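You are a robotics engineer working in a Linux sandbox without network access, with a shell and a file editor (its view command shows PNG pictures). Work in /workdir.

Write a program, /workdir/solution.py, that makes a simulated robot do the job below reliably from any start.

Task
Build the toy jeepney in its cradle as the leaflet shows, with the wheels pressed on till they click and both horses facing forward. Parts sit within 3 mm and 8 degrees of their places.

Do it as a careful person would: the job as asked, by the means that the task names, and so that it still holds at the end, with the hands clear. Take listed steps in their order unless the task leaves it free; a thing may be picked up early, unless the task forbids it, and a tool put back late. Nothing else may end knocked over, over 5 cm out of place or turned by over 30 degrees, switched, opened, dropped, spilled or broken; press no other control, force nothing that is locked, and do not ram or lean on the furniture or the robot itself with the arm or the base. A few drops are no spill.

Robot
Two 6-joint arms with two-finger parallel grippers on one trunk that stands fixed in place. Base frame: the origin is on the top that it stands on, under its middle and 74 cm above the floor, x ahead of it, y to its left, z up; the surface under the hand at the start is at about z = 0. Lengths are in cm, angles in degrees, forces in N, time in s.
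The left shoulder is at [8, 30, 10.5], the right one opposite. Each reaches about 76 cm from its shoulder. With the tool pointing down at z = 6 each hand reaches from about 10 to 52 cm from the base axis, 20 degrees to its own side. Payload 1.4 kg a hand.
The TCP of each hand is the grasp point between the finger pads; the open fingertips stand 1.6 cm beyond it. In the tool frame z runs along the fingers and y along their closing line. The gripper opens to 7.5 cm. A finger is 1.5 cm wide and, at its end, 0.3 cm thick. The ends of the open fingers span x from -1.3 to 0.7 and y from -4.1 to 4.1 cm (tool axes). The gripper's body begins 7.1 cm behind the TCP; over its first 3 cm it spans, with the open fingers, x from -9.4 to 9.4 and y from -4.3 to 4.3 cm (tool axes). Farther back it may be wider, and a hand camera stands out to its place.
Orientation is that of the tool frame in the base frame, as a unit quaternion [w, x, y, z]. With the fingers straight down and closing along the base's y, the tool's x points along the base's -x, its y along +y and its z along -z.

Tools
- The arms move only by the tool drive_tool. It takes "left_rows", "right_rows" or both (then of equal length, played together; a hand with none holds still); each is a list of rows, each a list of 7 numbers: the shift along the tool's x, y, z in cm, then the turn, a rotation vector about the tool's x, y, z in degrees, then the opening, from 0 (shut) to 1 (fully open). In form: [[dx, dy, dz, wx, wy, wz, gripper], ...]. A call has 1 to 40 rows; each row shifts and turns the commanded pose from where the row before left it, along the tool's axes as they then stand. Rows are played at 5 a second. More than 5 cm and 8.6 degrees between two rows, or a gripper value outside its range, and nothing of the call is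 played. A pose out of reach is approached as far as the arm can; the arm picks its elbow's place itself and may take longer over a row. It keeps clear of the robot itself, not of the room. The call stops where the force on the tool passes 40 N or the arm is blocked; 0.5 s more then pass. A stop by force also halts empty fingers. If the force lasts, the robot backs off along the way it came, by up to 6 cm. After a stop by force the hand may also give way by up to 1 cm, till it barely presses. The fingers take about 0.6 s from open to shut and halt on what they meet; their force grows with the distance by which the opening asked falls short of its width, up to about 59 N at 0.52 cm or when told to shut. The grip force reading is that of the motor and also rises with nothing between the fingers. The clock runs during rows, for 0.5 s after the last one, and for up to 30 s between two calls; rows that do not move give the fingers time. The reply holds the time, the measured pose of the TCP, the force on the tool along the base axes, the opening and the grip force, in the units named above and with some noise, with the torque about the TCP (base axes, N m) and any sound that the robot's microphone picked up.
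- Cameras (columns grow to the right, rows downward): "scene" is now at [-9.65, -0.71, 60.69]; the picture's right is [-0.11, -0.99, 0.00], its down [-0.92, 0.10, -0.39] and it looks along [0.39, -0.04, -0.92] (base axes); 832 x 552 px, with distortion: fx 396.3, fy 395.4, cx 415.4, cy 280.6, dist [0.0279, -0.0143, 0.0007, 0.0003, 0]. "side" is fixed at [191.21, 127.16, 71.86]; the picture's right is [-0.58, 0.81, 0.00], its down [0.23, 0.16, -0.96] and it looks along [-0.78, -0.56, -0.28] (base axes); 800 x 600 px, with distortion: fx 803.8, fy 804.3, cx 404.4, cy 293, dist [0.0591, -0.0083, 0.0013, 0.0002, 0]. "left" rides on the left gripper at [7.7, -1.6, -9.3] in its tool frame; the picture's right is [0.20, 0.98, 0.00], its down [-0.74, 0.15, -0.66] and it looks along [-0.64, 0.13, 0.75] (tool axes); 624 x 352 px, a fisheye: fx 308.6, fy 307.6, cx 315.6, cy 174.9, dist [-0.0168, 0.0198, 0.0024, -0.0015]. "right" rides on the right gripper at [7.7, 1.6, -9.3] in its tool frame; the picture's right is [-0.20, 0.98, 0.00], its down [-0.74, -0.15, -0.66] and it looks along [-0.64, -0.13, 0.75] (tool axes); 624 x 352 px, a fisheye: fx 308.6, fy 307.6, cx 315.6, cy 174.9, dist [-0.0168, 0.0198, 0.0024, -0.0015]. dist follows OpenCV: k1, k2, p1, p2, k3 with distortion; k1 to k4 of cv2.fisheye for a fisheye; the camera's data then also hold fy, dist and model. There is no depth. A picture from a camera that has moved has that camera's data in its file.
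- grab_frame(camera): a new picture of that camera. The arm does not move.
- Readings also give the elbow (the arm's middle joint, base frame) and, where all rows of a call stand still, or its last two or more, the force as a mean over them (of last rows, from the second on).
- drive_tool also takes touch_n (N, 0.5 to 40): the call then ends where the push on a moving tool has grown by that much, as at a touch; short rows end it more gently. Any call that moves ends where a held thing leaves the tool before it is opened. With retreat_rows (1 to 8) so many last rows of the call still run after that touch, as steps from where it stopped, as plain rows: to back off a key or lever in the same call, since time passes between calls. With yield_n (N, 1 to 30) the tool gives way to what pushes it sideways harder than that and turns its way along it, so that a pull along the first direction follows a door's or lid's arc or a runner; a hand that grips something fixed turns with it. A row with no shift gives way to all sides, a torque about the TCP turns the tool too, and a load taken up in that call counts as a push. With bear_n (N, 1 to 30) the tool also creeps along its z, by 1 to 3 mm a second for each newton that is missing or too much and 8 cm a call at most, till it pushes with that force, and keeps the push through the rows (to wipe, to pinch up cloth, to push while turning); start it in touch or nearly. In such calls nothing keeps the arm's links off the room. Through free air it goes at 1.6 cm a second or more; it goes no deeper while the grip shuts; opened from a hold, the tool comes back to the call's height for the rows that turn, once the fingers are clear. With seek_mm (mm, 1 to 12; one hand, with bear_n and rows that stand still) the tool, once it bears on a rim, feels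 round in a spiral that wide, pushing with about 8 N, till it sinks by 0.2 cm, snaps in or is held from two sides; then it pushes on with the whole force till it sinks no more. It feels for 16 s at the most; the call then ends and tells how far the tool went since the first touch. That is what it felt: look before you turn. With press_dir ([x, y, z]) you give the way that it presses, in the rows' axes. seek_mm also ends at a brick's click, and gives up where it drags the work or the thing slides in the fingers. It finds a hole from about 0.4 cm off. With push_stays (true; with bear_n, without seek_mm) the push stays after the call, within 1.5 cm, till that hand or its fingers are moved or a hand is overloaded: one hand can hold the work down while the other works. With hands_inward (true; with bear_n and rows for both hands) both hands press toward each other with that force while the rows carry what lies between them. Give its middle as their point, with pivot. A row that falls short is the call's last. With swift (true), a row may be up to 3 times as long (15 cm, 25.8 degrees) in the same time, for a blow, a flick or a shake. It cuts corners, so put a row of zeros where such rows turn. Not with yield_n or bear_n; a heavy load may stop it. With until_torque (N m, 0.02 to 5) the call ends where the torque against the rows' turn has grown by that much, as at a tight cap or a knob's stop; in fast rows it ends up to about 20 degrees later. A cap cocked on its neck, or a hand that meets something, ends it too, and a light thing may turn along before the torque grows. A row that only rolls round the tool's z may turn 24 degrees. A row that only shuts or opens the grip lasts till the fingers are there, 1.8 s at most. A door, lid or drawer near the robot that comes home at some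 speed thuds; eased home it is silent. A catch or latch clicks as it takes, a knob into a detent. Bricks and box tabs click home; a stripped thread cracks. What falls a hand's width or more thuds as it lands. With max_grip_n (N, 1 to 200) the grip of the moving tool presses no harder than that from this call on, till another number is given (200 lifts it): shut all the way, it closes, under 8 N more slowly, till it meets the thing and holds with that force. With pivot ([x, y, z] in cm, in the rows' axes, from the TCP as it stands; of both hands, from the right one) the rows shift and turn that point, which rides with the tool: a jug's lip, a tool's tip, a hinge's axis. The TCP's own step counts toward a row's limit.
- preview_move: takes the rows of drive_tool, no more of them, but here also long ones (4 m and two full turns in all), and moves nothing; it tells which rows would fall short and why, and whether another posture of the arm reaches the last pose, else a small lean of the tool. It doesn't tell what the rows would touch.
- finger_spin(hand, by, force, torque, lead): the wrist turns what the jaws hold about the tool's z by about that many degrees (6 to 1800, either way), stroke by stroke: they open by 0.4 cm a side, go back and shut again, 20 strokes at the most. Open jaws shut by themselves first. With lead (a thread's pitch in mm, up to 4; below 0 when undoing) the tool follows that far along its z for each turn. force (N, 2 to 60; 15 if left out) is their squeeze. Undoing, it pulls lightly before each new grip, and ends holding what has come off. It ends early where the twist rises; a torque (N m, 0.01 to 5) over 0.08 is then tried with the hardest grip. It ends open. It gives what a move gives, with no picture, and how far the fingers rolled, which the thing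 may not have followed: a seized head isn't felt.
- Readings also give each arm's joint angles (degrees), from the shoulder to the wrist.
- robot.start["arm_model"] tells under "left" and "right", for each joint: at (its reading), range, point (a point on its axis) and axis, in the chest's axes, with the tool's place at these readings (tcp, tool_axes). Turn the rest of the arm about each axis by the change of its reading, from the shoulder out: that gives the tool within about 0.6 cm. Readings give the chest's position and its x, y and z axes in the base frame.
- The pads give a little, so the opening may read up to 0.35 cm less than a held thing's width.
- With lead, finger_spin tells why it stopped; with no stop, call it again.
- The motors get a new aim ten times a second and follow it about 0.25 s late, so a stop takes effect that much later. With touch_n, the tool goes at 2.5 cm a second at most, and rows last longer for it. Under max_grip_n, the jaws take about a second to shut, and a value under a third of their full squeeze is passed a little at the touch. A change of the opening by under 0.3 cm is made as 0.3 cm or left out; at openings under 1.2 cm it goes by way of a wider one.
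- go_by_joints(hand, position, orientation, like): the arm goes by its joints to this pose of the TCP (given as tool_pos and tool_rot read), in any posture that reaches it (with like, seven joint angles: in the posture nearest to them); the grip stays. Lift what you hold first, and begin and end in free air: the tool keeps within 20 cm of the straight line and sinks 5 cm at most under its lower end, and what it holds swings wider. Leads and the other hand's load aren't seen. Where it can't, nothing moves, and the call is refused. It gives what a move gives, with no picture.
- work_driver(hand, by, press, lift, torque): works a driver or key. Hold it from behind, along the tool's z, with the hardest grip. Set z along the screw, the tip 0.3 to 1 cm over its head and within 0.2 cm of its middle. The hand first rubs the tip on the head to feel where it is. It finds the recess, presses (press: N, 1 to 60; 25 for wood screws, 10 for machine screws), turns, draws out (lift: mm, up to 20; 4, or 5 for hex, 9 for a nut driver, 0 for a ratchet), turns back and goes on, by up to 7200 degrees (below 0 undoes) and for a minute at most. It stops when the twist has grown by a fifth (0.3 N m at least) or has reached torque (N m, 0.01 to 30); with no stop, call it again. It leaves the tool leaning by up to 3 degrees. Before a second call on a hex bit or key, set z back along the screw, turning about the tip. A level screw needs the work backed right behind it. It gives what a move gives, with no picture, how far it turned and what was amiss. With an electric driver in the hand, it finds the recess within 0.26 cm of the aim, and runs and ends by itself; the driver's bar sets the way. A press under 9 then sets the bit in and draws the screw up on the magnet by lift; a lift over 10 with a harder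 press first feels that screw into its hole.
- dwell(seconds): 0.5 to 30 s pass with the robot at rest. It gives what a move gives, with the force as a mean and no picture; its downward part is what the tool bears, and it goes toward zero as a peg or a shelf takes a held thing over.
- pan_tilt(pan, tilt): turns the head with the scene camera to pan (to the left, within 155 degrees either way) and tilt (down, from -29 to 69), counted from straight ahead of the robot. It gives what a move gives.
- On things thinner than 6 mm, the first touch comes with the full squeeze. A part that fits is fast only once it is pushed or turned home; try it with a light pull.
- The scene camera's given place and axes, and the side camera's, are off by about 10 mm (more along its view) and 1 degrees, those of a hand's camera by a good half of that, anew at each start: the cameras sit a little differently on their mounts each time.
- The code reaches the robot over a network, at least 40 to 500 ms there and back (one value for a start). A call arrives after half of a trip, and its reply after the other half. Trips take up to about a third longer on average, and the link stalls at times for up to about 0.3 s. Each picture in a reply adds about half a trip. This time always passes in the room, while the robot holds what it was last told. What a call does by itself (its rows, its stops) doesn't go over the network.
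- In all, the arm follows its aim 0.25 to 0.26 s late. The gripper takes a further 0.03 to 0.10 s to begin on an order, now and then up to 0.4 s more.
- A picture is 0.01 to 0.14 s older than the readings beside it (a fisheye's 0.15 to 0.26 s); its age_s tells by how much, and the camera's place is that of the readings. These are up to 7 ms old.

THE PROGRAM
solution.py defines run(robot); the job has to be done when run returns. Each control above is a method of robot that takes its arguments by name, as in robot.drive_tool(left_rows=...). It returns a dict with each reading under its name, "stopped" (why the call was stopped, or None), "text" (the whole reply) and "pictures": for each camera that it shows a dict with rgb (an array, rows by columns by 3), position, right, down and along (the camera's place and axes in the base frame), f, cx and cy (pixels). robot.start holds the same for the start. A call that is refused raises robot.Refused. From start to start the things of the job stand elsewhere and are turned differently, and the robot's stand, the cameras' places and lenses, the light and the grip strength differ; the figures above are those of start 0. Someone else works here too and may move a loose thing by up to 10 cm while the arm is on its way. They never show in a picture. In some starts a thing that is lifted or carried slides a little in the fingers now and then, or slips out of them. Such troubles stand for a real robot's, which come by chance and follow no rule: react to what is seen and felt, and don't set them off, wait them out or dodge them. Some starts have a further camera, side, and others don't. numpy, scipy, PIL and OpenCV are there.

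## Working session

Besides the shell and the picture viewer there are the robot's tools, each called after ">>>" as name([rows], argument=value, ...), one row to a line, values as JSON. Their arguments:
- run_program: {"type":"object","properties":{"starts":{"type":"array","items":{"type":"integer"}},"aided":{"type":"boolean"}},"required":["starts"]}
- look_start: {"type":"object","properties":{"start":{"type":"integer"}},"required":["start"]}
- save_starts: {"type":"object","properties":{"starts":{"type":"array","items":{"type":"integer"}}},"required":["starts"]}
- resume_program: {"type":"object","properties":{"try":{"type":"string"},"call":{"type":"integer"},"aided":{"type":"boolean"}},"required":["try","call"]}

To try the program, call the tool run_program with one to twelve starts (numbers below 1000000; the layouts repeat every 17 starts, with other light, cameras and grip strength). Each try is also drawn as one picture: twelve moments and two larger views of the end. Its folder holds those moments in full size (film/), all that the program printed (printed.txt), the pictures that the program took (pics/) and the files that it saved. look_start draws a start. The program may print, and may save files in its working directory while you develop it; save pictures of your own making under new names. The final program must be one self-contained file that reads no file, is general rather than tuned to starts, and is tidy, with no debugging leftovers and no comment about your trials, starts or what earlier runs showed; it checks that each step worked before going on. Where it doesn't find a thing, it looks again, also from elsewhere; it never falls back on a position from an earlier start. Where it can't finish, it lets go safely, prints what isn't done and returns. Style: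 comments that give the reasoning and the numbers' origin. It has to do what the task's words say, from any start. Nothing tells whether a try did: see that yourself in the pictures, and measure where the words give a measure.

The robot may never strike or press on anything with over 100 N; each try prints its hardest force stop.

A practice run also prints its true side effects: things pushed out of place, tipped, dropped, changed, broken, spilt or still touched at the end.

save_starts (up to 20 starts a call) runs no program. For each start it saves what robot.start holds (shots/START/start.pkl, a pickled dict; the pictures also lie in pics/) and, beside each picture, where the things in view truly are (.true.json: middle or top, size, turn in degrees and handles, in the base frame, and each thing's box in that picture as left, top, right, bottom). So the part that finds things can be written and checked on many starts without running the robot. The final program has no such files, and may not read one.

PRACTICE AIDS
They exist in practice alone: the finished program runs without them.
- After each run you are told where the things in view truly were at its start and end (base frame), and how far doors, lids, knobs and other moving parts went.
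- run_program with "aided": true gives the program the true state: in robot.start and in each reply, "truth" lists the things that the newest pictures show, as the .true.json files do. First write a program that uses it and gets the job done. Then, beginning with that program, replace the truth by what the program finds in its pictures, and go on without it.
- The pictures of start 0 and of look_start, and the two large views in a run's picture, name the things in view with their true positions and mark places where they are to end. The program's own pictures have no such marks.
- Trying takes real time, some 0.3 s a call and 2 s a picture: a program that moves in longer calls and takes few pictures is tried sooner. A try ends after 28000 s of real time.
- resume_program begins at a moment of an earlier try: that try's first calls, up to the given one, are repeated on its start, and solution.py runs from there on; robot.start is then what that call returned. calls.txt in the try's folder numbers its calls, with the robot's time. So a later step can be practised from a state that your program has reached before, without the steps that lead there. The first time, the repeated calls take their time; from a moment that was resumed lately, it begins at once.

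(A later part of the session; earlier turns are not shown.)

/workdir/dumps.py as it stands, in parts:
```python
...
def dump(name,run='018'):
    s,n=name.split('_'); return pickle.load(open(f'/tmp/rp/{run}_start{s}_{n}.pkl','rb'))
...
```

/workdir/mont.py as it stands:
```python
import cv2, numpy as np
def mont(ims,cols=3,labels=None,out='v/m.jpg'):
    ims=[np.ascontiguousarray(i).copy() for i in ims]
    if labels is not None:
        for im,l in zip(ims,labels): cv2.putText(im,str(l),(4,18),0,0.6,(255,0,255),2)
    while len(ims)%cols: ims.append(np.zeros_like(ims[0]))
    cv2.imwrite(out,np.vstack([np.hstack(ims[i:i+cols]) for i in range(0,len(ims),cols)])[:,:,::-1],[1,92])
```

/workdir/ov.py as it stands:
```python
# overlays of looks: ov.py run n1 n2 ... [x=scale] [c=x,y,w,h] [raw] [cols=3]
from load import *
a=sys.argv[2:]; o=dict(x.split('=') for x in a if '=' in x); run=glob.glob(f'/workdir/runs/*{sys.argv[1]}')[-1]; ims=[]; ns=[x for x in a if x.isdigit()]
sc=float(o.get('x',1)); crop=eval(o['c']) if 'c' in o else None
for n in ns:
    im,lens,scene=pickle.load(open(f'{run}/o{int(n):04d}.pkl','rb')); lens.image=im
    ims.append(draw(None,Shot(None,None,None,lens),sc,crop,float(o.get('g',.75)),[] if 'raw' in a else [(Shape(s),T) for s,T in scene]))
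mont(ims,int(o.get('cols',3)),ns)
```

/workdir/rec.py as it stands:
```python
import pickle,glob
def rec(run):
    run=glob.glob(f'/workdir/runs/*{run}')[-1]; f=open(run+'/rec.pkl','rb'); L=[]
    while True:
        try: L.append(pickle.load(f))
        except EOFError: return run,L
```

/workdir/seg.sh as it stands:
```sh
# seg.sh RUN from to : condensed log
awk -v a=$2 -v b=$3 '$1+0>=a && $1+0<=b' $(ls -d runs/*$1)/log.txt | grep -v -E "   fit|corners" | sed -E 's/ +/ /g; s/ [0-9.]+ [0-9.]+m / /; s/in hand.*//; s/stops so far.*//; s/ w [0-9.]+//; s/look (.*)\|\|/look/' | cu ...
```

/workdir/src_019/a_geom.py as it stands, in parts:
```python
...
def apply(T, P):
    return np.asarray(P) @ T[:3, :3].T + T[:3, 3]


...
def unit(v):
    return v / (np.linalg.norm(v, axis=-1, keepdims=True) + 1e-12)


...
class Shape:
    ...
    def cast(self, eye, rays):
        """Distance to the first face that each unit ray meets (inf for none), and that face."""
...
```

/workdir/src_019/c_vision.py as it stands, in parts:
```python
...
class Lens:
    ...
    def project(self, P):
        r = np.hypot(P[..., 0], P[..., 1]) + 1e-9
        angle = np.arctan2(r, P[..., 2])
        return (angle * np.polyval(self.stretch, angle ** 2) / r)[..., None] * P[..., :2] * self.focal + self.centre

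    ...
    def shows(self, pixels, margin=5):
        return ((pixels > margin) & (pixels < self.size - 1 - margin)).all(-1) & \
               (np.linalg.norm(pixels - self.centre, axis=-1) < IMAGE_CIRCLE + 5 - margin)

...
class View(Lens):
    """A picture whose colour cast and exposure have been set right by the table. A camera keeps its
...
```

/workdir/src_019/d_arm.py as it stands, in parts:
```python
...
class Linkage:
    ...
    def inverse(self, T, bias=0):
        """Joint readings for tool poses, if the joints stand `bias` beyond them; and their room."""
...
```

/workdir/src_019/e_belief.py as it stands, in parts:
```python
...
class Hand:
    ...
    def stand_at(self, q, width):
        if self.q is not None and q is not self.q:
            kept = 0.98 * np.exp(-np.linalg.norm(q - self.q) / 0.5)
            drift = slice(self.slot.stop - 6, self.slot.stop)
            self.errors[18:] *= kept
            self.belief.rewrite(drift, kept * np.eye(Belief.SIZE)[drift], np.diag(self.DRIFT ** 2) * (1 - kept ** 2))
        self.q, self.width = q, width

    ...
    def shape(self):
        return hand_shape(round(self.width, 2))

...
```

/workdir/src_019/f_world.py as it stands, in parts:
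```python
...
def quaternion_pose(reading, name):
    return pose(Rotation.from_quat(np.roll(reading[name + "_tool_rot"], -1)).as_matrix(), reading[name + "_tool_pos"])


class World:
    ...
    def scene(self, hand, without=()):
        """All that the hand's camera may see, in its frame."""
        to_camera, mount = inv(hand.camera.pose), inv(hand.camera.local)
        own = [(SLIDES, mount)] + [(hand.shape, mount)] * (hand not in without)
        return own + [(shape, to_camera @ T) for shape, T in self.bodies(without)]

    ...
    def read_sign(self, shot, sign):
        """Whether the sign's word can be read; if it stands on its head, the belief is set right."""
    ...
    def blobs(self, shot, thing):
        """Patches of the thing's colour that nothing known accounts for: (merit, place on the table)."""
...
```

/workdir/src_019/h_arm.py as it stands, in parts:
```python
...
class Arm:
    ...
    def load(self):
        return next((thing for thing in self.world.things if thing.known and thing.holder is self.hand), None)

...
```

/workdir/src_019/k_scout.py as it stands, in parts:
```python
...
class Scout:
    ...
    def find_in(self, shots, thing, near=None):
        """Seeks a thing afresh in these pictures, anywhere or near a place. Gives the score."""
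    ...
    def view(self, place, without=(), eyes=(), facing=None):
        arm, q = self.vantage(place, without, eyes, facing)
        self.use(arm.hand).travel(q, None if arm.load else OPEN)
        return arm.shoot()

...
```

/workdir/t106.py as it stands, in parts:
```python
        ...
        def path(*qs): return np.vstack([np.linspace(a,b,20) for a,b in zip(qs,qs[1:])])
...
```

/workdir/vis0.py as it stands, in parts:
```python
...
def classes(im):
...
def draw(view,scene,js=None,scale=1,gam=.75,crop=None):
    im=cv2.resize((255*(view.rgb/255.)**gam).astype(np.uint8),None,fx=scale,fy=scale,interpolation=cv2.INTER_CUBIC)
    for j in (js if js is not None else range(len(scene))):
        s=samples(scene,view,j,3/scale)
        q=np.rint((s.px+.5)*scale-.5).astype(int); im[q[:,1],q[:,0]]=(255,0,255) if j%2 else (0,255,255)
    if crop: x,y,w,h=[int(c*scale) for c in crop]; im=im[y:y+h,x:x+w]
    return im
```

```bash
cd /workdir && export OMP_NUM_THREADS=1 && bash seg.sh 019_start166 441 456 200; python - <<'EOF'
from rec import rec
run,L=rec('019_start166')
for n in range(432,456):
    k,a,r=L[n]; print(n,k,[(t['centre'],t['yaw']) for t in r.get('truth',[]) if 'horse' in t['name']], [l for l in r['text'].split('\n') if 'heard' in l])
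EOF
python ov.py 019_start166 432 434 444 446 449 453 raw cols=2
```

```text
 441 look true 4.0 0.2 11.9 yaw 0 err -0.13 -0.09 -0.03
 441 LEFT roof 0.58 0.12 0.02 | 0.1 0.3 -0.2
 441 WRONG roof
 441 MOVE roof left cost 0.5 grip 0.90 0.00 2.96 | 0.0 160.0 0.0 skew 0 0 0 to chassis
 442 r rows 24 lag -0.05 -0.04 0.01 | -0.1 -0.2 0.1 F 1 -1 4 
 443 l rows 21 lag -0.28 0.05 0.11 | 0.6 0.1 0.3 F -3 0 -1 
 444 look true 4.0 0.2 11.9 yaw 0 err -0.09 -0.09 0.03
 445 l rows 4 lag -0.27 -0.03 0.26 | 0.8 0.2 0.2 F 0 1 2 
 446 look true 4.0 0.2 11.9 yaw 0 err -0.08 -0.09 0.03
 447 l rows 5 lag -0.16 0.03 0.28 | 0.6 -0.1 -0.3 F -0 -0 1 
 448 l rows 2 lag -0.14 0.00 0.24 | 0.6 -0.0 -0.2 F 4 -1 4 
 448 gripped 3.93 of 3.86 off -0.17 -0.03 0.04 | 0.2 0.2 0.4
 449 look true 4.0 0.1 11.9 yaw 0 err -0.03 0.02 0.03
 450 l rows 5 lag -0.20 -0.18 0.23 | 0.9 -0.2 0.1 F 5 -2 5 heard: thud
 451 l rows 2 lag -0.19 -0.21 0.19 | 1.1 -0.5 0.1 F 4 -2 6 
 452 l rows 8 lag -0.15 -0.09 -0.09 | 0.7 -0.4 0.1 F 0 0 -2 
 453 look true 3.5 -0.2 11.9 yaw 0 err -0.11 0.06 0.05
 453 LEFT roof 0.03 -0.16 0.10 | -0.0 0.4 -0.3
 454 l rows 15 lag -0.12 -0.17 -0.06 | -0.2 0.2 -0.2 F 4 -1 3 
 455 look true 3.5 -0.2 11.9 yaw 0 err -0.14 0.04 0.06
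 455 LEFT roof 0.00 -0.18 0.10 | -0.1 0.2 0.1
 456 l rows 9 lag 0.10 -0.21 0.07 | -0.0 0.3 -0.2 F 3 -1 3 
432 grab_frame [([36.7, 29.1, 10.0], -45.0), ([34.5, 26.8, 10.0], -45.0)] []
433 drive_tool [([36.7, 29.1, 10.0], -45.0), ([34.5, 26.8, 10.0], -45.0)] []
434 grab_frame [([36.7, 29.1, 10.0], -45.0), ([34.5, 26.8, 10.0], -45.0)] []
435 drive_tool [([36.7, 29.1, 10.0], -45.0), ([34.5, 26.8, 10.0], -45.0)] []
436 grab_frame [([36.7, 29.1, 10.0], -45.0), ([34.5, 26.8, 10.0], -45.0)] []
437 drive_tool [([36.7, 29.1, 10.0], -45.0), ([34.5, 26.8, 10.0], -45.0)] []
438 grab_frame [([36.7, 29.1, 10.0], -45.0), ([34.5, 26.8, 10.0], -45.0)] []
439 drive_tool [([36.7, 29.1, 10.0], -45.0), ([34.5, 26.8, 10.0], -45.0)] []
440 drive_tool [([36.7, 29.1, 10.0], -45.0), ([34.5, 26.8, 10.0], -45.0)] []
441 grab_frame [([36.7, 29.1, 10.0], -45.0), ([34.5, 26.8, 10.0], -45.0)] []
442 drive_tool [([36.7, 29.1, 10.0], -45.0), ([34.5, 26.8, 10.0], -45.0)] []
443 drive_tool [([36.7, 29.1, 10.0], -45.0), ([34.5, 26.8, 10.0], -45.0)] []
444 grab_frame [([36.7, 29.1, 10.0], -45.0), ([34.5, 26.8, 10.0], -45.0)] []
445 drive_tool [([36.7, 29.1, 10.0], -45.0), ([34.5, 26.8, 10.0], -45.0)] []
446 grab_frame [([36.7, 29.1, 10.0], -45.0), ([34.5, 26.8, 10.0], -45.0)] []
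447 drive_tool [([36.7, 29.1, 10.0], -45.0), ([34.5, 26.8, 10.0], -45.0)] []
448 drive_tool [([36.7, 29.1, 10.0], -45.0), ([34.5, 26.8, 10.0], -45.0)] []
449 grab_frame [([36.7, 29.1, 10.0], -45.0), ([34.5, 26.8, 10.0], -45.0)] []
450 drive_tool [([26.5, 39.0, 1.1], 136.0), ([34.5, 26.8, 10.0], -44.0)] ['heard: thud']
451 drive_tool [([26.5, 39.0, 1.1], 136.0), ([34.5, 26.8, 10.0], -44.0)] []
452 drive_tool [([26.5, 39.0, 1.1], 136.0), ([34.5, 26.8, 10.0], -44.0)] []
453 grab_frame [([26.5, 39.0, 1.1], 136.0), ([34.5, 26.8, 10.0], -44.0)] []
454 drive_tool [([26.5, 39.0, 1.1], 136.0), ([34.5, 26.8, 10.0], -44.0)] []
455 grab_frame [([26.5, 39.0, 1.1], 136.0), ([34.5, 26.8, 10.0], -44.0)] []
```

View /workdir/v/m.jpg

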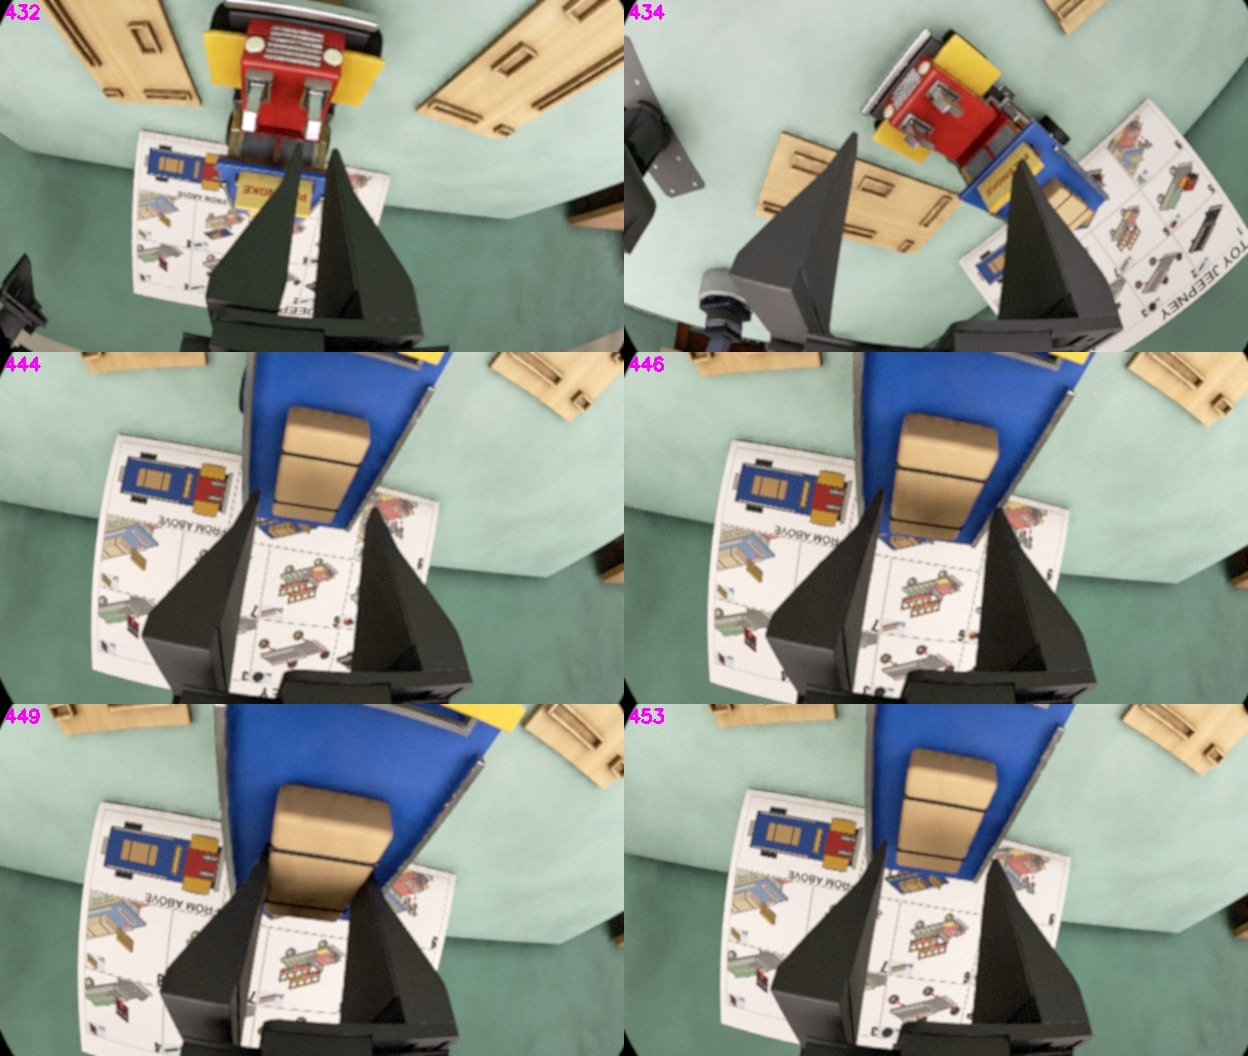

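```bash
cd /workdir && echo 158; bash seg.sh 019_start158 352 392 150 | grep -v "l rows\|r rows" ; echo 167; bash seg.sh 019_start167 330 392 150 | grep -v "l rows\|r rows"
```

```text
158
 353 look true 3.0 -0.5 14.6 yaw 0 err 0.18 0.03 -0.14
 355 look true 3.3 -0.1 12.9 yaw -1 err 0.09 0.05 -0.13
 358 hover -0.07 -0.13 0.92 | -0.2 0.1 -0.3 
 359 peck -0.04 0.04 0.20 | -0.0 0.0 0.0 aim 0.00 0.00 0.00 
 360 seated -0.02 -0.01 0.00 | 0.2 -0.0 -0.1 
 360 seated -0.02 -0.01 0.00 | 0.2 -0.0 -0.1 
 362 look true 3.1 0.1 11.9 yaw -1 err 0.10 -0.02 -0.02
 362 LEFT roof -0.11 0.07 0.02 | 0.3 0.2 -0.2
 364 look true 3.1 0.1 11.9 yaw -1 err 0.04 0.06 0.02
 364 LEFT roof -0.17 0.15 0.07 | 0.1 0.0 0.4
 367 look true 3.1 0.1 11.9 yaw -1 err -2.57 -0.10 0.17
 367 LEFT roof -2.76 -0.02 0.22 | -0.2 -0.7 -0.8
 367 SETBACK the roof does not sit right
 367 MOVE roof left cost 2.3 grip -1.60 0.00 2.96 | 0.0 160.0 0.0 skew 0 0 0 to chassis
 370 look true 3.1 0.1 11.9 yaw -1 err 0.06 -0.03 -0.02
 370 SETBACK the roof has been moved
 370 MOVE roof left cost 8.0 grip 0.90 0.00 2.96 | 0.0 160.0 0.0 skew 0 0 0 to chassis
 372 look true 3.1 0.1 11.9 yaw -1 err 0.05 -0.04 -0.02
 374 look true 3.1 0.1 11.9 yaw -1 err 0.06 -0.03 -0.03
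 376 gripped 3.93 of 3.86 off -0.12 -0.08 0.04 | 0.0 -0.1 -0.2
 377 look true 3.1 0.1 11.9 yaw -1 err 0.10 -0.10 -0.03
 384 look true 3.2 0.0 11.9 yaw -1 err 0.06 0.01 -0.01
 384 LEFT roof -0.08 0.04 0.03 | 0.3 0.1 -0.2
 386 look true 3.2 0.0 11.9 yaw -1 err 0.03 0.07 0.03
 386 LEFT roof -0.11 0.09 0.07 | 0.1 -0.0 -0.1
 386 MOVE sign left cost 1.4 grip 0.00 -0.40 2.51 | -116.4 116.4 20.5 skew 0 0 0 to roof
 388 look true -8.9 -23.0 2.1 yaw -102 err 0.36 -0.19 -0.05
 390 look true -8.9 -23.0 2.1 yaw -102 err 0.36 -0.19 -0.04
 392 look true -8.9 -23.0 2.1 yaw -102 err 0.37 -0.19 -0.04
167
 331 look true 3.6 0.1 14.3 yaw 1 err -0.31 -0.01 -0.13
 333 look true 3.5 -0.1 13.0 yaw 1 err -0.14 0.00 -0.16
 334 hover 0.01 0.01 1.05 | 0.2 -0.2 0.0 
 335 peck -0.17 -0.01 0.26 | 0.5 0.3 -0.1 aim 0.00 0.00 0.00 
 336 seated -0.09 0.05 0.14 | 0.2 0.3 -0.2 
 337 seated -0.09 -0.02 0.08 | 0.5 0.2 -0.0 
 338 seated 0.01 0.04 0.07 | 0.0 -0.0 -0.2 
 340 look true 3.4 0.0 12.2 yaw 1 err -0.15 0.04 -0.18
 340 LEFT roof -0.10 0.04 0.17 | 0.3 1.2 -0.2
 342 look true 3.4 0.0 12.2 yaw 1 err -0.10 0.12 -0.08
 342 LEFT roof -0.06 0.12 0.26 | 0.1 1.2 -0.2
 344 look true 3.4 0.0 12.2 yaw 1 err -0.06 0.07 -0.04
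 344 LEFT roof -0.02 0.08 0.30 | 0.2 1.3 -0.1
 344 SETBACK the roof does not sit right
 344 MOVE roof left cost 0.5 grip 0.90 0.00 2.96 | 0.0 160.0 0.0 skew 0 0 0 to chassis
 347 look true 3.4 0.0 12.2 yaw 1 err -0.05 0.07 -0.05
 349 look true 3.4 0.0 12.2 yaw 1 err -0.05 0.08 -0.07
 351 gripped 3.94 of 3.86 off -0.08 -0.10 0.05 | 0.1 -0.3 -0.4
 353 look true 3.5 -0.1 13.5 yaw 0 err 0.02 0.04 -0.07
 353 SETBACK the roof does not lie right on the walls
 356 look true -4.4 -0.1 7.9 yaw 0 err -0.04 0.12 -0.16
 356 LEFT windscreen -0.08 -0.02 -0.11 | 0.1 1.1 -0.0
 358 look true -4.4 -0.1 7.9 yaw 0 err -0.10 0.06 -0.03
 358 LEFT windscreen -0.11 -0.09 0.02 | -0.2 0.6 -0.2
 360 look true 4.3 -3.6 7.9 yaw 0 err -0.12 0.05 -0.26
 360 LEFT panel -0.04 -0.05 -0.23 | -0.8 1.0 0.1
 362 look true 4.3 -3.6 7.9 yaw 0 err -0.03 0.01 -0.02
 362 LEFT panel 0.09 -0.06 0.02 | -0.2 0.2 -0.1
 364 look true 4.1 3.5 7.9 yaw 0 err 0.04 0.02 0.06
 364 LEFT panel -0.05 0.02 0.09 | 0.3 0.2 -0.1
 366 look true 4.1 3.5 7.9 yaw 0 err 0.03 0.03 -0.06
 366 LEFT panel -0.04 0.02 -0.02 | 0.1 -0.1 -0.1
 366 MOVE roof left cost 0.3 grip 0.91 0.01 2.95 | -0.3 159.4 -0.3 skew -0 159 -0 to chassis
 369 look true 3.0 -0.1 14.5 yaw 0 err 0.09 -0.01 -0.04
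 371 look true 3.3 -0.1 12.7 yaw 0 err -0.00 0.09 -0.09
 374 hover -0.05 0.16 0.96 | 0.2 -0.1 0.1 
 375 peck -0.12 0.03 0.11 | 0.2 0.4 0.0 aim 0.00 0.00 0.00 
 376 seated 0.01 0.05 0.09 | 0.1 0.2 0.0 
 376 seated 0.01 0.05 0.09 | 0.1 0.2 0.0 
 378 look true 3.3 0.1 11.9 yaw 0 err -0.03 -0.05 -0.03
 378 LEFT roof -0.04 0.03 0.01 | 0.6 0.4 -0.1
 381 look true 3.3 0.1 11.9 yaw 0 err -0.07 0.03 -0.02
 381 LEFT roof -0.07 0.11 0.02 | 0.4 0.0 -0.0
 381 MOVE sign right cost 2.7 grip 0.00 -0.25 2.57 | -122.0 122.0 10.7 skew -2 0 -10 to roof
 383 look true -23.2 -10.6 1.3 yaw 51 err -0.01 0.17 -0.08
 385 look true -23.2 -10.6 1.3 yaw 51 err -0.02 0.14 -0.08
 387 look true -23.2 -10.6 1.3 yaw 51 err -0.03 0.14 -0.08
 390 gripped 0.61 of 0.66 off -0.03 0.14 -0.05 | -0.1 -0.1 0.2
 392 look true -23.3 -10.6 2.5 yaw 61 err -0.09 0.09 0.03
```

```bash
cd /workdir && echo 169; bash seg.sh 019_start169 345 392 150 | grep -v "l rows\|r rows" ; echo 157; bash seg.sh 019_start157 392 418 150 | grep -v "l rows\|r rows"; echo 161;  bash seg.sh 019_start161 205 236 170; grep -n "stopped in" runs/019_start161/log.txt | cut -c1-330
```

```text
169
 345 seated 0.77 0.09 0.81 | 0.5 -3.8 -0.2 
 346 seated 0.73 0.15 0.76 | 0.0 -3.7 -0.1 
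 347 seated 0.14 -0.09 0.51 | -0.3 -1.3 -0.1 
 348 seated 0.02 0.05 0.32 | 0.1 -0.0 -0.1 
 352 hover 0.55 0.02 1.52 | -0.1 -3.2 0.0 
 353 peck 0.75 -0.02 0.71 | 0.2 -3.4 -0.1 aim 0.00 -0.04 0.00 
 354 seated 0.52 0.02 0.59 | -0.0 -1.6 0.1 
 355 seated 0.34 0.24 0.34 | 0.5 -1.1 0.1 
 356 seated 0.30 0.22 0.22 | 0.4 -0.8 0.1 
 358 look true 4.2 3.6 8.3 yaw 0 err 0.03 0.07 -0.46
 358 LEFT panel 0.02 0.07 -0.02 | -1.0 0.0 0.7
 360 look true -4.4 -0.0 7.9 yaw 0 err 0.07 0.05 -0.06
 360 LEFT windscreen 0.06 0.06 -0.01 | 0.2 0.6 0.1
 362 look true 4.1 -4.0 7.9 yaw 0 err 0.13 -0.07 -0.01
 362 LEFT panel 0.05 -0.01 0.06 | 8.7 -0.1 0.0
 365 look true 4.1 -4.0 7.9 yaw 0 err 0.13 -0.04 -0.05
 365 LEFT panel 0.03 0.04 0.03 | 9.1 0.3 -0.0
 367 look true 4.1 -4.0 7.9 yaw 0 err 0.12 -0.03 -0.03
 367 LEFT panel 0.04 0.07 0.05 | 9.4 0.1 -0.0
 367 WRONG panel
 367 MOVE panel left cost 0.5 grip -0.40 0.00 5.81 | 0.0 160.0 0.0 skew 0 0 0 to chassis
 370 look true 4.1 -4.0 7.9 yaw 0 err 0.12 -0.03 -0.03
 373 look true 4.1 -4.0 7.9 yaw 0 err 0.12 -0.03 -0.02
 375 gripped 0.6 of 0.66 off 0.01 -0.01 0.03 | -0.2 0.1 -0.2
 377 look true 4.2 -3.9 8.9 yaw 0 err 0.06 -0.04 -0.06
 379 look true 4.3 -3.6 11.2 yaw 0 err 0.09 -0.07 -0.07
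 381 look true 4.2 -3.7 9.0 yaw 0 err 0.04 -0.04 -0.03
 384 hover 0.45 0.00 1.40 | -0.1 -3.0 -0.1 
 385 peck 0.42 -0.11 0.73 | -0.1 -2.7 -0.1 aim 0.00 0.00 0.00 
 386 seated 0.47 -0.08 0.61 | -0.1 -2.8 0.2 
 387 seated 0.04 -0.05 0.34 | -0.4 -1.2 0.1 
 388 seated 0.02 0.02 0.03 | 0.1 0.0 0.0 
 390 look true 4.2 -3.5 7.9 yaw 0 err 0.04 -0.07 0.10
 390 LEFT panel 0.03 -0.01 0.13 | -0.4 0.1 0.7
 392 look true 4.2 -3.5 7.9 yaw 0 err -0.01 -0.07 0.01
 392 LEFT panel -0.06 -0.02 0.05 | -0.6 0.7 0.7
157
 392 look true 4.5 -3.8 9.5 yaw 0 err 0.00 -0.02 -0.08
 395 hover 0.55 -0.01 1.35 | 0.1 -3.2 -0.1 
 396 peck 0.50 -0.06 1.02 | -0.3 -3.0 -0.0 aim 0.00 0.00 0.00 
 397 peck 0.56 0.06 1.08 | -0.3 -3.1 0.1 aim -0.00 0.14 -0.00 
 398 peck 0.46 0.26 1.03 | -0.3 -3.1 0.1 aim -0.00 0.22 -0.00 
 400 look true 4.6 -3.5 9.5 yaw -1 err -0.02 -0.07 -0.05
 403 hover 0.53 -0.26 1.50 | 0.1 -3.2 -0.3 
 404 peck 0.60 -0.34 0.94 | -0.1 -3.3 0.2 aim 0.00 -0.23 0.00 
 405 seated 0.75 -0.26 0.71 | 0.1 -3.5 0.4 
 406 seated 0.66 -0.06 0.54 | -0.2 -2.0 -0.1 
 407 seated 0.44 -0.19 0.23 | -0.0 -1.2 -0.6 
 408 seated 0.23 -0.21 0.01 | 0.2 -0.2 -0.3 
 410 look true 4.5 -3.4 8.3 yaw 1 err -0.23 -0.15 -0.04
 410 LEFT panel 0.19 -0.02 0.40 | -0.4 -1.4 0.3
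 412 look true 4.5 -3.4 8.3 yaw 1 err -0.06 -0.14 -0.09
 412 LEFT panel 0.42 -0.01 0.35 | -0.4 -2.5 0.2
 415 look true 4.5 -3.4 8.3 yaw 1 err -0.05 -0.13 -0.11
 415 LEFT panel 0.43 0.01 0.33 | -0.3 -2.5 0.2
 415 SETBACK the panel does not sit right
 415 MOVE panel left cost 0.7 grip -3.85 0.00 5.87 | 0.0 170.0 0.0 skew 0 0 0 to chassis
 418 look true 4.5 -3.4 8.3 yaw 1 err -0.04 -0.13 -0.11
161
 205 l rows 2 lag 0.14 -0.10 -0.02 | 0.1 0.4 -0.1 F 3 -3 1 
 205 hover -0.04 0.03 1.01 | 0.1 0.1 -0.1 
 206 l rows 7 lag 0.01 -0.08 0.08 | 0.0 0.2 -0.1 F 0 0 1 
 206 peck -0.03 0.07 0.40 | 0.1 0.1 -0.0 aim 0.00 0.00 0.00 
 207 l rows 3 lag 0.07 -0.13 0.09 | 0.1 0.2 -0.1 F -1 0 2 
 207 seated 0.05 -0.05 0.05 | 0.1 -0.0 -0.0 
 207 seated 0.05 -0.05 0.05 | 0.1 -0.0 -0.0 
 208 l rows 8 lag 0.17 -0.10 -0.13 | 0.0 0.3 -0.1 F 1 0 -2 
 209 look true -4.4 0.0 7.9 yaw 1 err -0.01 0.01 0.00
 209 LEFT windscreen 0.04 -0.02 0.05 | -0.5 -0.7 -0.2
 209 MOVE bonnet left cost 4.9 grip -0.54 0.00 2.93 | 0.0 150.0 0.0 skew -10 -0 -17 to chassis
 210 l rows 19 lag -0.04 0.06 0.04 | 0.2 -0.4 0.0 F -6 -5 -1 
 211 look true -22.0 34.9 2.0 yaw -7 err 0.21 0.18 -0.04
 212 l rows 4 lag -0.09 0.06 0.17 | -0.1 -0.2 -0.1 F -5 -3 -1 
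 213 look true -22.0 34.9 2.0 yaw -7 err 0.22 0.18 -0.04
 214 l rows 5 lag 0.22 0.10 0.06 | -0.3 0.3 -0.1 F -6 -4 -0 
 215 l rows 2 lag 0.17 0.04 -0.04 | 0.1 0.3 -0.1 F 4 4 4 
 215 gripped 5.6 of 5.46 off -0.28 -0.01 0.21 | -0.1 -0.5 -0.0
 216 l rows 4 lag -0.05 0.13 -0.29 | -0.1 0.1 0.2 F -3 -1 -3 
 217 look true -21.9 34.8 3.1 yaw 11 err 0.18 0.15 0.01
 218 l rows 15 lag 0.00 0.00 0.00 | 0.0 0.0 0.0 F 1 1 1 stopped in row 4 (left hand): the held thing left the tool; the commanded pose is now the measured one stopped in 
 218 SETBACK a part slipped out of the fingers
 219 l rows 10 lag -0.03 0.09 0.02 | -0.3 0.1 0.2 F 6 1 1 
 220 look hand 0.88/0.3/867, chassis 0.51/0.5/48 
 221 l rows 31 lag 0.10 0.00 0.24 | 0.1 0.3 0.1 F -0 -0 0 
 222 look true -22.3 33.0 2.0 yaw 6 err 0.05 0.02 -0.05
 222 MOVE bonnet left cost 4.6 grip -2.40 0.00 3.11 | 0.0 160.0 0.0 skew 0 0 0 to chassis
 223 l rows 24 lag -0.02 0.23 0.16 | 0.1 -0.2 0.4 F 0 -1 1 
 224 look true -22.3 33.0 2.0 yaw 6 err 0.09 0.02 -0.05
 225 l rows 4 lag -0.22 0.13 0.13 | -0.0 -0.1 0.0 F 3 3 1 
 226 look true -22.3 33.0 2.0 yaw 6 err 0.11 0.03 -0.04
 227 l rows 2 lag -0.20 0.14 -0.03 | -0.3 -0.1 0.1 F 6 4 1 
 228 l rows 4 lag 0.01 0.10 0.26 | -0.3 0.0 0.2 F -6 -3 -1 
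 229 l rows 2 lag 0.01 0.02 0.15 | -0.1 0.0 0.0 F -6 -4 0 
 229 gripped 5.53 of 5.46 off -0.24 0.11 -0.18 | -0.2 -0.2 0.1
 230 l rows 4 lag -0.09 0.04 0.13 | -0.1 0.0 0.0 F -2 -1 -1 
 231 look true -22.3 33.0 3.5 yaw 6 err 0.09 0.11 -0.01
 232 l rows 14 lag -0.22 0.11 0.08 | -0.1 -0.0 0.1 F 1 1 2 
 233 look true -9.0 -0.1 9.7 yaw 0 err -0.19 0.03 -0.03
 234 l rows 4 lag -0.04 0.13 -0.04 | -0.2 0.0 -0.0 F -0 1 2 
 235 look true -8.6 -0.1 8.0 yaw 0 err -0.16 0.08 -0.12
 236 l rows 2 lag -0.10 0.12 -0.11 | -0.4 -0.2 0.1 F 3 -1 -0 
317: 218  370.4  28.7m l rows 15  lag 0.00 0.00 0.00 | 0.0 0.0 0.0 F 1 1 1 w 0.0 stopped in row 4 (left hand): the held thing left the tool; the commanded pose is now the measured one stopped in row 4 (left hand): the held thing left the tool; the commanded pose is now the measured one
636: 427  721.2  48.1m l rows 2  lag 0.00 0.00 0.00 | 0.0 0.0 0.0 F -1 0 0 w 0.49 stopped in row 1 (left hand): the force on the tool passed its limit at 40 N (the readings are from after the stop); the commanded pose is now the measured one stops so far: 1, the hardest at 40 N stopped in row 1 (left hand): the force on the tool
```

```bash
cd /workdir && cat rec.py; ls -la runs/01[89]*/rec.pkl | awk '{print $5/1e6,$9}' | tr '\n' ' '; sed -n 60,126p src/e_belief.py; grep -n "TUMBLED" -B1 -A12 src/b_kit.py | sed -n 1,60p; bash seg.sh 019_start161 419 432 200
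```

```text
import pickle,glob
def rec(run):
    run=glob.glob(f'/workdir/runs/*{run}')[-1]; f=open(run+'/rec.pkl','rb'); L=[]
    while True:
        try: L.append(pickle.load(f))
        except EOFError: return run,L
126.994 runs/018_start124/rec.pkl 93.999 runs/018_start127/rec.pkl 122.199 runs/018_start128/rec.pkl 108.83 runs/018_start134/rec.pkl 111.599 runs/018_start135/rec.pkl 61.225 runs/018_start136/rec.pkl 117.63 runs/018_start137/rec.pkl 106.082 runs/018_start141/rec.pkl 98.066 runs/018_start144/rec.pkl 102.834 runs/018_start145/rec.pkl 96.709 runs/018_start146/rec.pkl 101.42 runs/018_start152/rec.pkl 152.999 runs/019_start153/rec.pkl 146.176 runs/019_start155/rec.pkl 177.727 runs/019_start156/rec.pkl 165.455 runs/019_start157/rec.pkl 122.291 runs/019_start158/rec.pkl 152.315 runs/019_start161/rec.pkl 156.194 runs/019_start162/rec.pkl 100.959 runs/019_start165/rec.pkl 200.492 runs/019_start166/rec.pkl 119.636 runs/019_start167/rec.pkl 146.239 runs/019_start168/rec.pkl 141.094 runs/019_start169/rec.pkl 
    @property
    def placed(self):
        """It has a pose, even if only the one where it was last seen."""
        return self.chain[0].local is not None

    @property
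    def known(self):
        return self.placed and not any(link.lost for link in self.chain)

    @property
    def pose(self):
        return self.local if self.holder is None else self.holder.pose @ self.local

    @property
    def tumbled(self):
        return bool(self.pose[2, 2] < 0.8)

    def locate(self):
        T, rows = (np.eye(4), np.zeros((6, Belief.SIZE))) if self.holder is None else self.holder.locate()
        rows = adjoint(inv(self.local)) @ rows
        rows[:, self.slot] += np.eye(6)
        return T @ self.local, rows

    def nudge(self, step):
        if self.local is not None:
            self.local = self.local @ twist(step)

    def noise(self, sigma):
        """The covariance, in its own axes, for these deviations along its holder's axes.
        A thing in a hand turns about the pads."""
        turn = adjoint(inv(self.local) @ shift(PAD if isinstance(self.holder, Hand) else self.local[:3, 3]))
        return turn @ np.diag(sigma ** 2) @ turn.T

    def put(self, holder, local, sigma):
        """Forgets what was known and starts afresh."""
        self.holder, self.local, self.lost = holder, local, False
        self.belief.rewrite(self.slot, np.zeros((6, Belief.SIZE)), self.noise(sigma))

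    def hand_to(self, holder, sigma):
        """Changes the holder; the thing stays where it is, within `sigma`."""
        self.local, rows = self.locate() if holder is None else self.belief.between(holder, self)
        self.holder = holder
        self.belief.rewrite(self.slot, rows, self.noise(sigma))

    def gripped_by(self, hand, grip, sigma):
        """The pads centre the thing and turn it into line with them; the rest of its pose stays."""
        kept, (T, rows) = np.array([1, 0, 1, 0, 1, 0]), self.belief.between(hand, self)
        off = untwist(shift(-PAD) @ T @ grip @ shift(PAD))
        self.holder, self.local, self.handled = hand, shift(PAD) @ twist(kept * off) @ shift(-PAD) @ inv(grip), True
        rows = adjoint(inv(self.local) @ shift(PAD)) @ np.diag(kept) @ adjoint(shift(-PAD) @ T) @ rows
        self.belief.rewrite(self.slot, rows, self.noise(sigma))

    def turn(self, T):
        """It is where it was thought to be, but turned in a way that its outline doesn't show."""
        self.local = self.local @ T
        self.belief.rewrite(self.slot, adjoint(inv(T)) @ np.eye(Belief.SIZE)[self.slot], 0)

    def fall(self):
        """It has left the fingers and lies somewhere below them."""
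        T = self.pose
        self.holder, self.local, self.lost = None, shift(-apply(T, self.shape.a)[:, 2].min() * UP) @ T, True

    def loosen(self, sigma):
        self.belief.cov[self.slot, self.slot] += self.noise(sigma)


107-# The ways (rotation vectors, degrees) in which a part can lie, besides standing upright.
108:TUMBLED = {"wheel": [(90, 0, 0), (-90, 0, 0)], "sign": [(0, 90, 0)], "windscreen": [(0, 90, 0)], "panel": [(90, 0, 0)],
109-           "horse": [(90, 0, 0), (-90, 0, 0), (0, -76, 0), (0, 73, 0), (0, 128, 0), (0, 147, 0)],
110-           "bench": [(90, 0, 0), (180, 0, 0)], "bonnet": [(0, 170.5, 0), (0, 90, 0), (0, -84, 0)]}
111-
112-
113-def resting(kind, degrees):
114-    """The pose of a part that lies on the table over the origin, turned by this rotation vector."""
115-    shape, R = SHAPES[kind], rot(np.array(degrees) * DEG)
116-    middle = R @ shape.centre
117-    return pose(R, (-middle[0], -middle[1], -(shape.a @ R[2]).min()))
118-
119-
120-# The robot's own bodies that show in pictures: the fingers' slides, an arm's foot, the head's pole.
 419 look true -10.7 1.5 10.0 yaw 0 err -0.03 0.05 -0.01
 419 LEFT horse 0.10 0.03 0.11 | 0.7 -0.7 0.9
 420 l rows 11 lag 0.03 -0.13 0.06 | -0.3 0.3 0.2 F -2 -4 -6 
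 422 l rows 16 lag -0.30 0.06 0.13 | 0.3 0.0 0.3 F 2 0 1 
 423 look true -10.7 1.5 10.0 yaw 0 err 0.07 0.04 -0.12
 424 l rows 4 lag -0.26 0.11 0.24 | 0.3 -0.1 -0.0 F 0 0 2 
 425 look true -10.7 1.5 10.0 yaw 0 err 0.09 0.04 -0.12
 426 l rows 5 lag -0.38 -0.02 0.09 | 0.1 -0.5 0.0 F 3 -1 2 
 427 l rows 2 lag 0.00 0.00 0.00 | 0.0 0.0 0.0 F -1 0 0 stopped in row 1 (left hand): the force on the tool passed its limit at 40 N (the readings are from after the stop); the commanded pose is now t
 427 gripped 0.49 of 0.58 off 0.12 0.01 0.10 | 0.1 0.1 0.1
 428 l rows 5 lag 0.00 -0.05 -0.13 | -0.0 -0.0 0.0 F 0 0 -2 
 429 look true -10.7 1.5 11.4 yaw 0 err 0.10 0.01 -0.17
 430 l rows 10 lag -0.11 -0.09 -0.00 | -0.3 -0.1 -0.0 F 1 -1 0 
 431 l rows 2 lag -0.12 -0.10 -0.02 | -0.1 0.0 -0.1 F 1 -2 2 
```

```bash
cd /workdir && export OMP_NUM_THREADS=1 OPENBLAS_NUM_THREADS=1 && cat > mk_sign.py <<'EOF'
# samples for the sign finder: (builder, shot, true centre) -> /tmp/sg/*.pkl
from load import *
os.makedirs('/tmp/sg',exist_ok=True)
def records(d):
    f=open(d+'/rec.pkl','rb')
    while True:
        try: yield pickle.load(f)
        except EOFError: return
g=np.random.default_rng(0)
for d in sorted(glob.glob('runs/01[89]_*')):
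    cks=sorted((int(l.split()[3]),l.split()[1]) for l in open(d+'/log.txt') if l.startswith('CHECKPOINT')); S=int(d.split('start')[1]); cand=[]; last=None; true=None; Bk=None
    moves=[int(l.split()[0]) for l in open(d+'/log.txt') if 'MOVE sign' in l]+[9999]
    for n,(k,a,r) in enumerate(records(d)):
        if n>=min(moves[0],330): break
        for t in r.get('truth',[]):
            if 'sign' in t['name']: true=np.array(t['centre'])
        if k=='grab_frame' and true is not None and a['camera']!='scene' and n>20:
            ck=max([c for c in cks if c[0]<=n] or cks[:1])[1]
            if ck!=Bk: B=pickle.load(open(f'{d}/ck_{ck}.pkl','rb'))[0]; Bk=ck
            H=B.world.hands[a['camera']]; p=r['pictures'][a['camera']]; q=H.links.inverse(quaternion_pose(last,H.name))[0][0]; w=last[H.name+'_width']
            H.stand_at(q,w); X=apply(inv(H.camera.pose),true+np.array([(0,0,0),(1.5,0,0),(-1.5,0,0),(0,1.5,0),(0,-1.5,0)])); l=Lens(p); dist=np.linalg.norm(X,axis=1)
            if l.shows(l.project(X),12).all() and dist[0]<42 and (cast(B.world.scene(H,[B.sign]),unit(X))[0]>dist-1.5).all() and not any(t.holder is H for t in B.world.things): cand.append((n,ck,a['camera'],q,w,p,true))
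        if 'left_tool_pos' in r: last=r
    m=10 if S%17==4 else 5 if S%17 in(5,13) else 2
    for i in sorted(g.permutation(len(cand))[:m]): pickle.dump((d,*cand[i]),open(f'/tmp/sg/{S}_{cand[i][0]}.pkl','wb'))
    print(S,S%17,len(cand),end='; ',flush=True)
EOF
python mk_sign.py; ls /tmp/sg | wc -l
cat > t121.py <<'EOF'
from load import *
def sample(f):
    d,n,ck,h,q,w,p,true=pickle.load(open(f,'rb')); B=pickle.load(open(f'{d}/ck_{ck}.pkl','rb'))[0]; H=B.world.hands[h]
    for t in B.world.things: t.__dict__.setdefault('found_loose',False)
    B.sign.local=None; B.sign.holder=None; return B,Shot(H,q,w,View(p,H.tints)),true
if __name__=='__main__':
    fs=sorted(glob.glob('/tmp/sg/*.pkl'))[int(sys.argv[1])::2]; out=[]
    for f in fs:
        B,shot,true=sample(f); t0=time.time(); sc=B.find_in([shot],B.sign); name=os.path.basename(f)[:-4]
        if not sc: print(name,'NONE',f'{time.time()-t0:.0f}s',flush=True); continue
        e=np.linalg.norm(apply(B.sign.pose,B.sign.shape.centre)-true); rd=B.world.read_sign(shot,B.sign)
        print(name,'ok' if e<1.3 else 'WRONG',f'{sc:.2f} e{e:.1f}','read' if rd else 'unread',f'{time.time()-t0:.0f}s',flush=True)
EOF
(timeout 550 python t121.py 0 > /tmp/a0.txt & timeout 550 python t121.py 1 > /tmp/a1.txt; wait); sort /tmp/a0.txt /tmp/a1.txt > /tmp/sg_old.txt; cat /tmp/sg_old.txt | tr '\n' ';'
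```

```text
124 5 5; 127 8 7; 128 9 2; 134 15 11; 135 16 18; 136 0 9; 137 1 3; 141 5 10; 144 8 6; 145 9 0; 146 10 2; 152 16 14; 153 0 6; 155 2 20; 156 3 16; 157 4 20; 158 5 5; 161 8 13; 162 9 6; 165 12 10; 166 13 9; 167 14 15; 168 15 10; 169 16 16; 66
124_169 NONE 0s;124_189 NONE 0s;124_21 ok 0.72 e0.2 read 0s;124_26 ok 0.88 e0.5 unread 0s;124_48 ok 0.72 e0.3 unread 0s;127_258 ok 0.93 e0.5 read 0s;127_264 ok 0.90 e0.5 read 1s;128_26 ok 0.89 e0.7 unread 2s;128_28 ok 0.86 e0.8 read 1s;134_138 ok 0.86 e0.2 read 0s;134_147 ok 0.89 e0.3 read 1s;135_142 ok 0.82 e1.1 read 0s;135_91 ok 0.94 e1.0 read 1s;136_31 ok 0.90 e0.7 read 1s;136_33 ok 0.76 e0.8 read 1s;137_84 WRONG 0.99 e1.7 unread 0s;137_92 WRONG 0.94 e1.7 read 0s;141_140 NONE 0s;141_317 ok 0.88 e1.0 unread 0s;141_33 WRONG 0.92 e1.5 unread 0s;141_41 WRONG 0.92 e1.5 unread 0s;141_58 ok 1.03 e0.6 unread 0s;144_252 ok 0.96 e0.1 read 0s;144_258 ok 0.96 e0.1 read 1s;146_27 ok 0.87 e0.1 read 2s;146_78 ok 0.91 e0.2 read 1s;152_188 ok 0.93 e1.0 read 0s;152_21 ok 0.94 e1.0 read 1s;153_180 ok 0.97 e0.9 read 1s;153_189 ok 0.95 e1.0 read 1s;155_172 ok 0.91 e0.3 unread 1s;155_308 ok 0.96 e0.7 read 1s;156_323 ok 0.90 e0.9 read 0s;156_37 ok 0.93 e1.0 unread 1s;157_112 NONE 0s;157_114 WRONG 0.70 e19.9 unread 1s;157_116 ok 0.71 e0.7 unread 0s;157_123 NONE 1s;157_127 ok 0.77 e0.5 read 1s;157_131 ok 0.79 e0.3 read 1s;157_188 NONE 0s;157_193 NONE 1s;157_257 NONE 1s;157_26 NONE 1s;158_108 NONE 0s;158_110 NONE 0s;158_294 ok 0.80 e0.8 unread 0s;158_296 ok 0.81 e1.0 unread 0s;158_300 ok 0.78 e0.8 unread 0s;161_107 ok 0.94 e0.4 read 1s;161_261 ok 0.93 e0.3 read 0s;162_26 ok 0.90 e0.6 read 1s;162_280 WRONG 0.80 e1.5 unread 0s;165_312 ok 0.90 e0.4 read 0s;165_318 ok 0.90 e0.5 read 0s;166_277 ok 0.91 e0.6 read 0s;166_316 ok 0.87 e0.7 read 0s;166_322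 ok 0.76 e0.8 unread 0s;166_80 ok 0.92 e0.8 read 1s;166_88 ok 0.88 e0.5 read 0s;167_101 ok 0.94 e0.7 read 0s;167_25 ok 0.87 e0.8 unread 1s;168_214 ok 1.01 e0.1 read 1s;168_34 ok 0.72 e0.5 read 0s;169_153 ok 0.90 e0.6 unread 1s;169_219 ok 0.74 e0.7 unread 0s;
```

```bash
cd /workdir && export OMP_NUM_THREADS=1 OPENBLAS_NUM_THREADS=1 && cat > t122.py <<'EOF'
from t121 import *
ims=[];ls=[]
for name in sys.argv[1:]:
    B,shot,true=sample(f'/tmp/sg/{name}.pkl'); shot.hand.stand_at(shot.q,shot.width); u=shot.view.project(apply(inv(shot.hand.camera.pose),true)); c=shot.view.classes[0]
    cr=lambda im:cv2.resize(cv2.getRectSubPix(im,(100,100),tuple(map(float,u))),None,fx=2,fy=2,interpolation=cv2.INTER_CUBIC)
    print(name,true,[(round(float(m),1),p.round(1).tolist()) for m,p in B.world.blobs(shot,B.sign)])
    ims+=[cr(draw(B.world,shot)),cr(np.dstack([c[...,CREAM],c[...,WOOD],c[...,CREAM]*0]).copy())]; ls+=[name,'']
mont(ims,6,ls)
EOF
python t122.py 124_169 124_189 141_140 158_108 158_110 157_112 157_114 157_123 157_188 157_193 157_257 157_26; grep -n "chassis\"" -A16 src/b_kit.py | sed -n 1,40p
```

```text
124_169 [20.8 10.   2.1] [(2.2, [19.8, 7.9])]
124_189 [20.8 10.   2.1] []
141_140 [20.8 10.   2.1] []
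158_108 [20.8 10.   2.1] [(9.3, [20.5, 8.2])]
158_110 [20.8 10.   2.1] [(9.9, [20.3, 8.3])]
157_112 [41.9  9.8  1.8] [(18.9, [24.6, 15.2])]
157_114 [41.9  9.8  1.8] [(12.5, [40.6, 7.0]), (5.2, [23.3, 15.9])]
157_123 [41.9  9.8  1.8] [(13.3, [41.0, 7.0]), (11.8, [24.6, 11.9])]
157_188 [45.8  8.8  0.7] [(0.6, [33.4, -2.1])]
157_193 [45.8  8.8  0.7] [(8.1, [19.0, -13.1]), (4.2, [26.9, 7.4]), (15.6, [36.8, 8.4]), (6.7, [30.6, 5.4]), (3.8, [35.2, 3.0]), (11.8, [37.5, -0.1]), (0.6, [42.9, 4.7])]
157_257 [45.8  8.8  0.7] [(20.9, [21.6, 12.6]), (9.1, [45.2, 44.6]), (5.2, [43.7, 8.7])]
157_26 [41.9  9.8  1.8] [(8.1, [29.1, 8.0]), (2.1, [64.4, 32.2]), (6.0, [55.4, 31.1])]
98:    "chassis": chassis_solids(), "left board": board_solids(1), "right board": board_solids(-1),
99-    "bonnet": bonnet_solids(), "roof": roof_solids(), "panel": panel_solids(),
100-    "windscreen": windscreen_solids(), "horse": horse_solids(), "wheel": wheel_solids(),
101-    "bench": [box(-4.97, 4.97, -0.78, 0.78, 0, 1.23, WOOD), box(-4.91, 4.91, -0.74, 0.74, 1.23, 2.12, GREEN)],
102-    "sign": [box(-0.33, 0.33, -2.56, 2.56, 0, 2.59, CREAM)],
103-    "leaflet": [prism([(-9.65, 0), (9.65, 0), (5.6, 26.5), (5.3, 26.5)], 1, -21, 21, PAPER)],
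104-}.items()}
105-
106-
107-# The ways (rotation vectors, degrees) in which a part can lie, besides standing upright.
108-TUMBLED = {"wheel": [(90, 0, 0), (-90, 0, 0)], "sign": [(0, 90, 0)], "windscreen": [(0, 90, 0)], "panel": [(90, 0, 0)],
109-           "horse": [(90, 0, 0), (-90, 0, 0), (0, -76, 0), (0, 73, 0), (0, 128, 0), (0, 147, 0)],
110-           "bench": [(90, 0, 0), (180, 0, 0)], "bonnet": [(0, 170.5, 0), (0, 90, 0), (0, -84, 0)]}
111-
112-
113-def resting(kind, degrees):
114-    """The pose of a part that lies on the table over the origin, turned by this rotation vector."""
```

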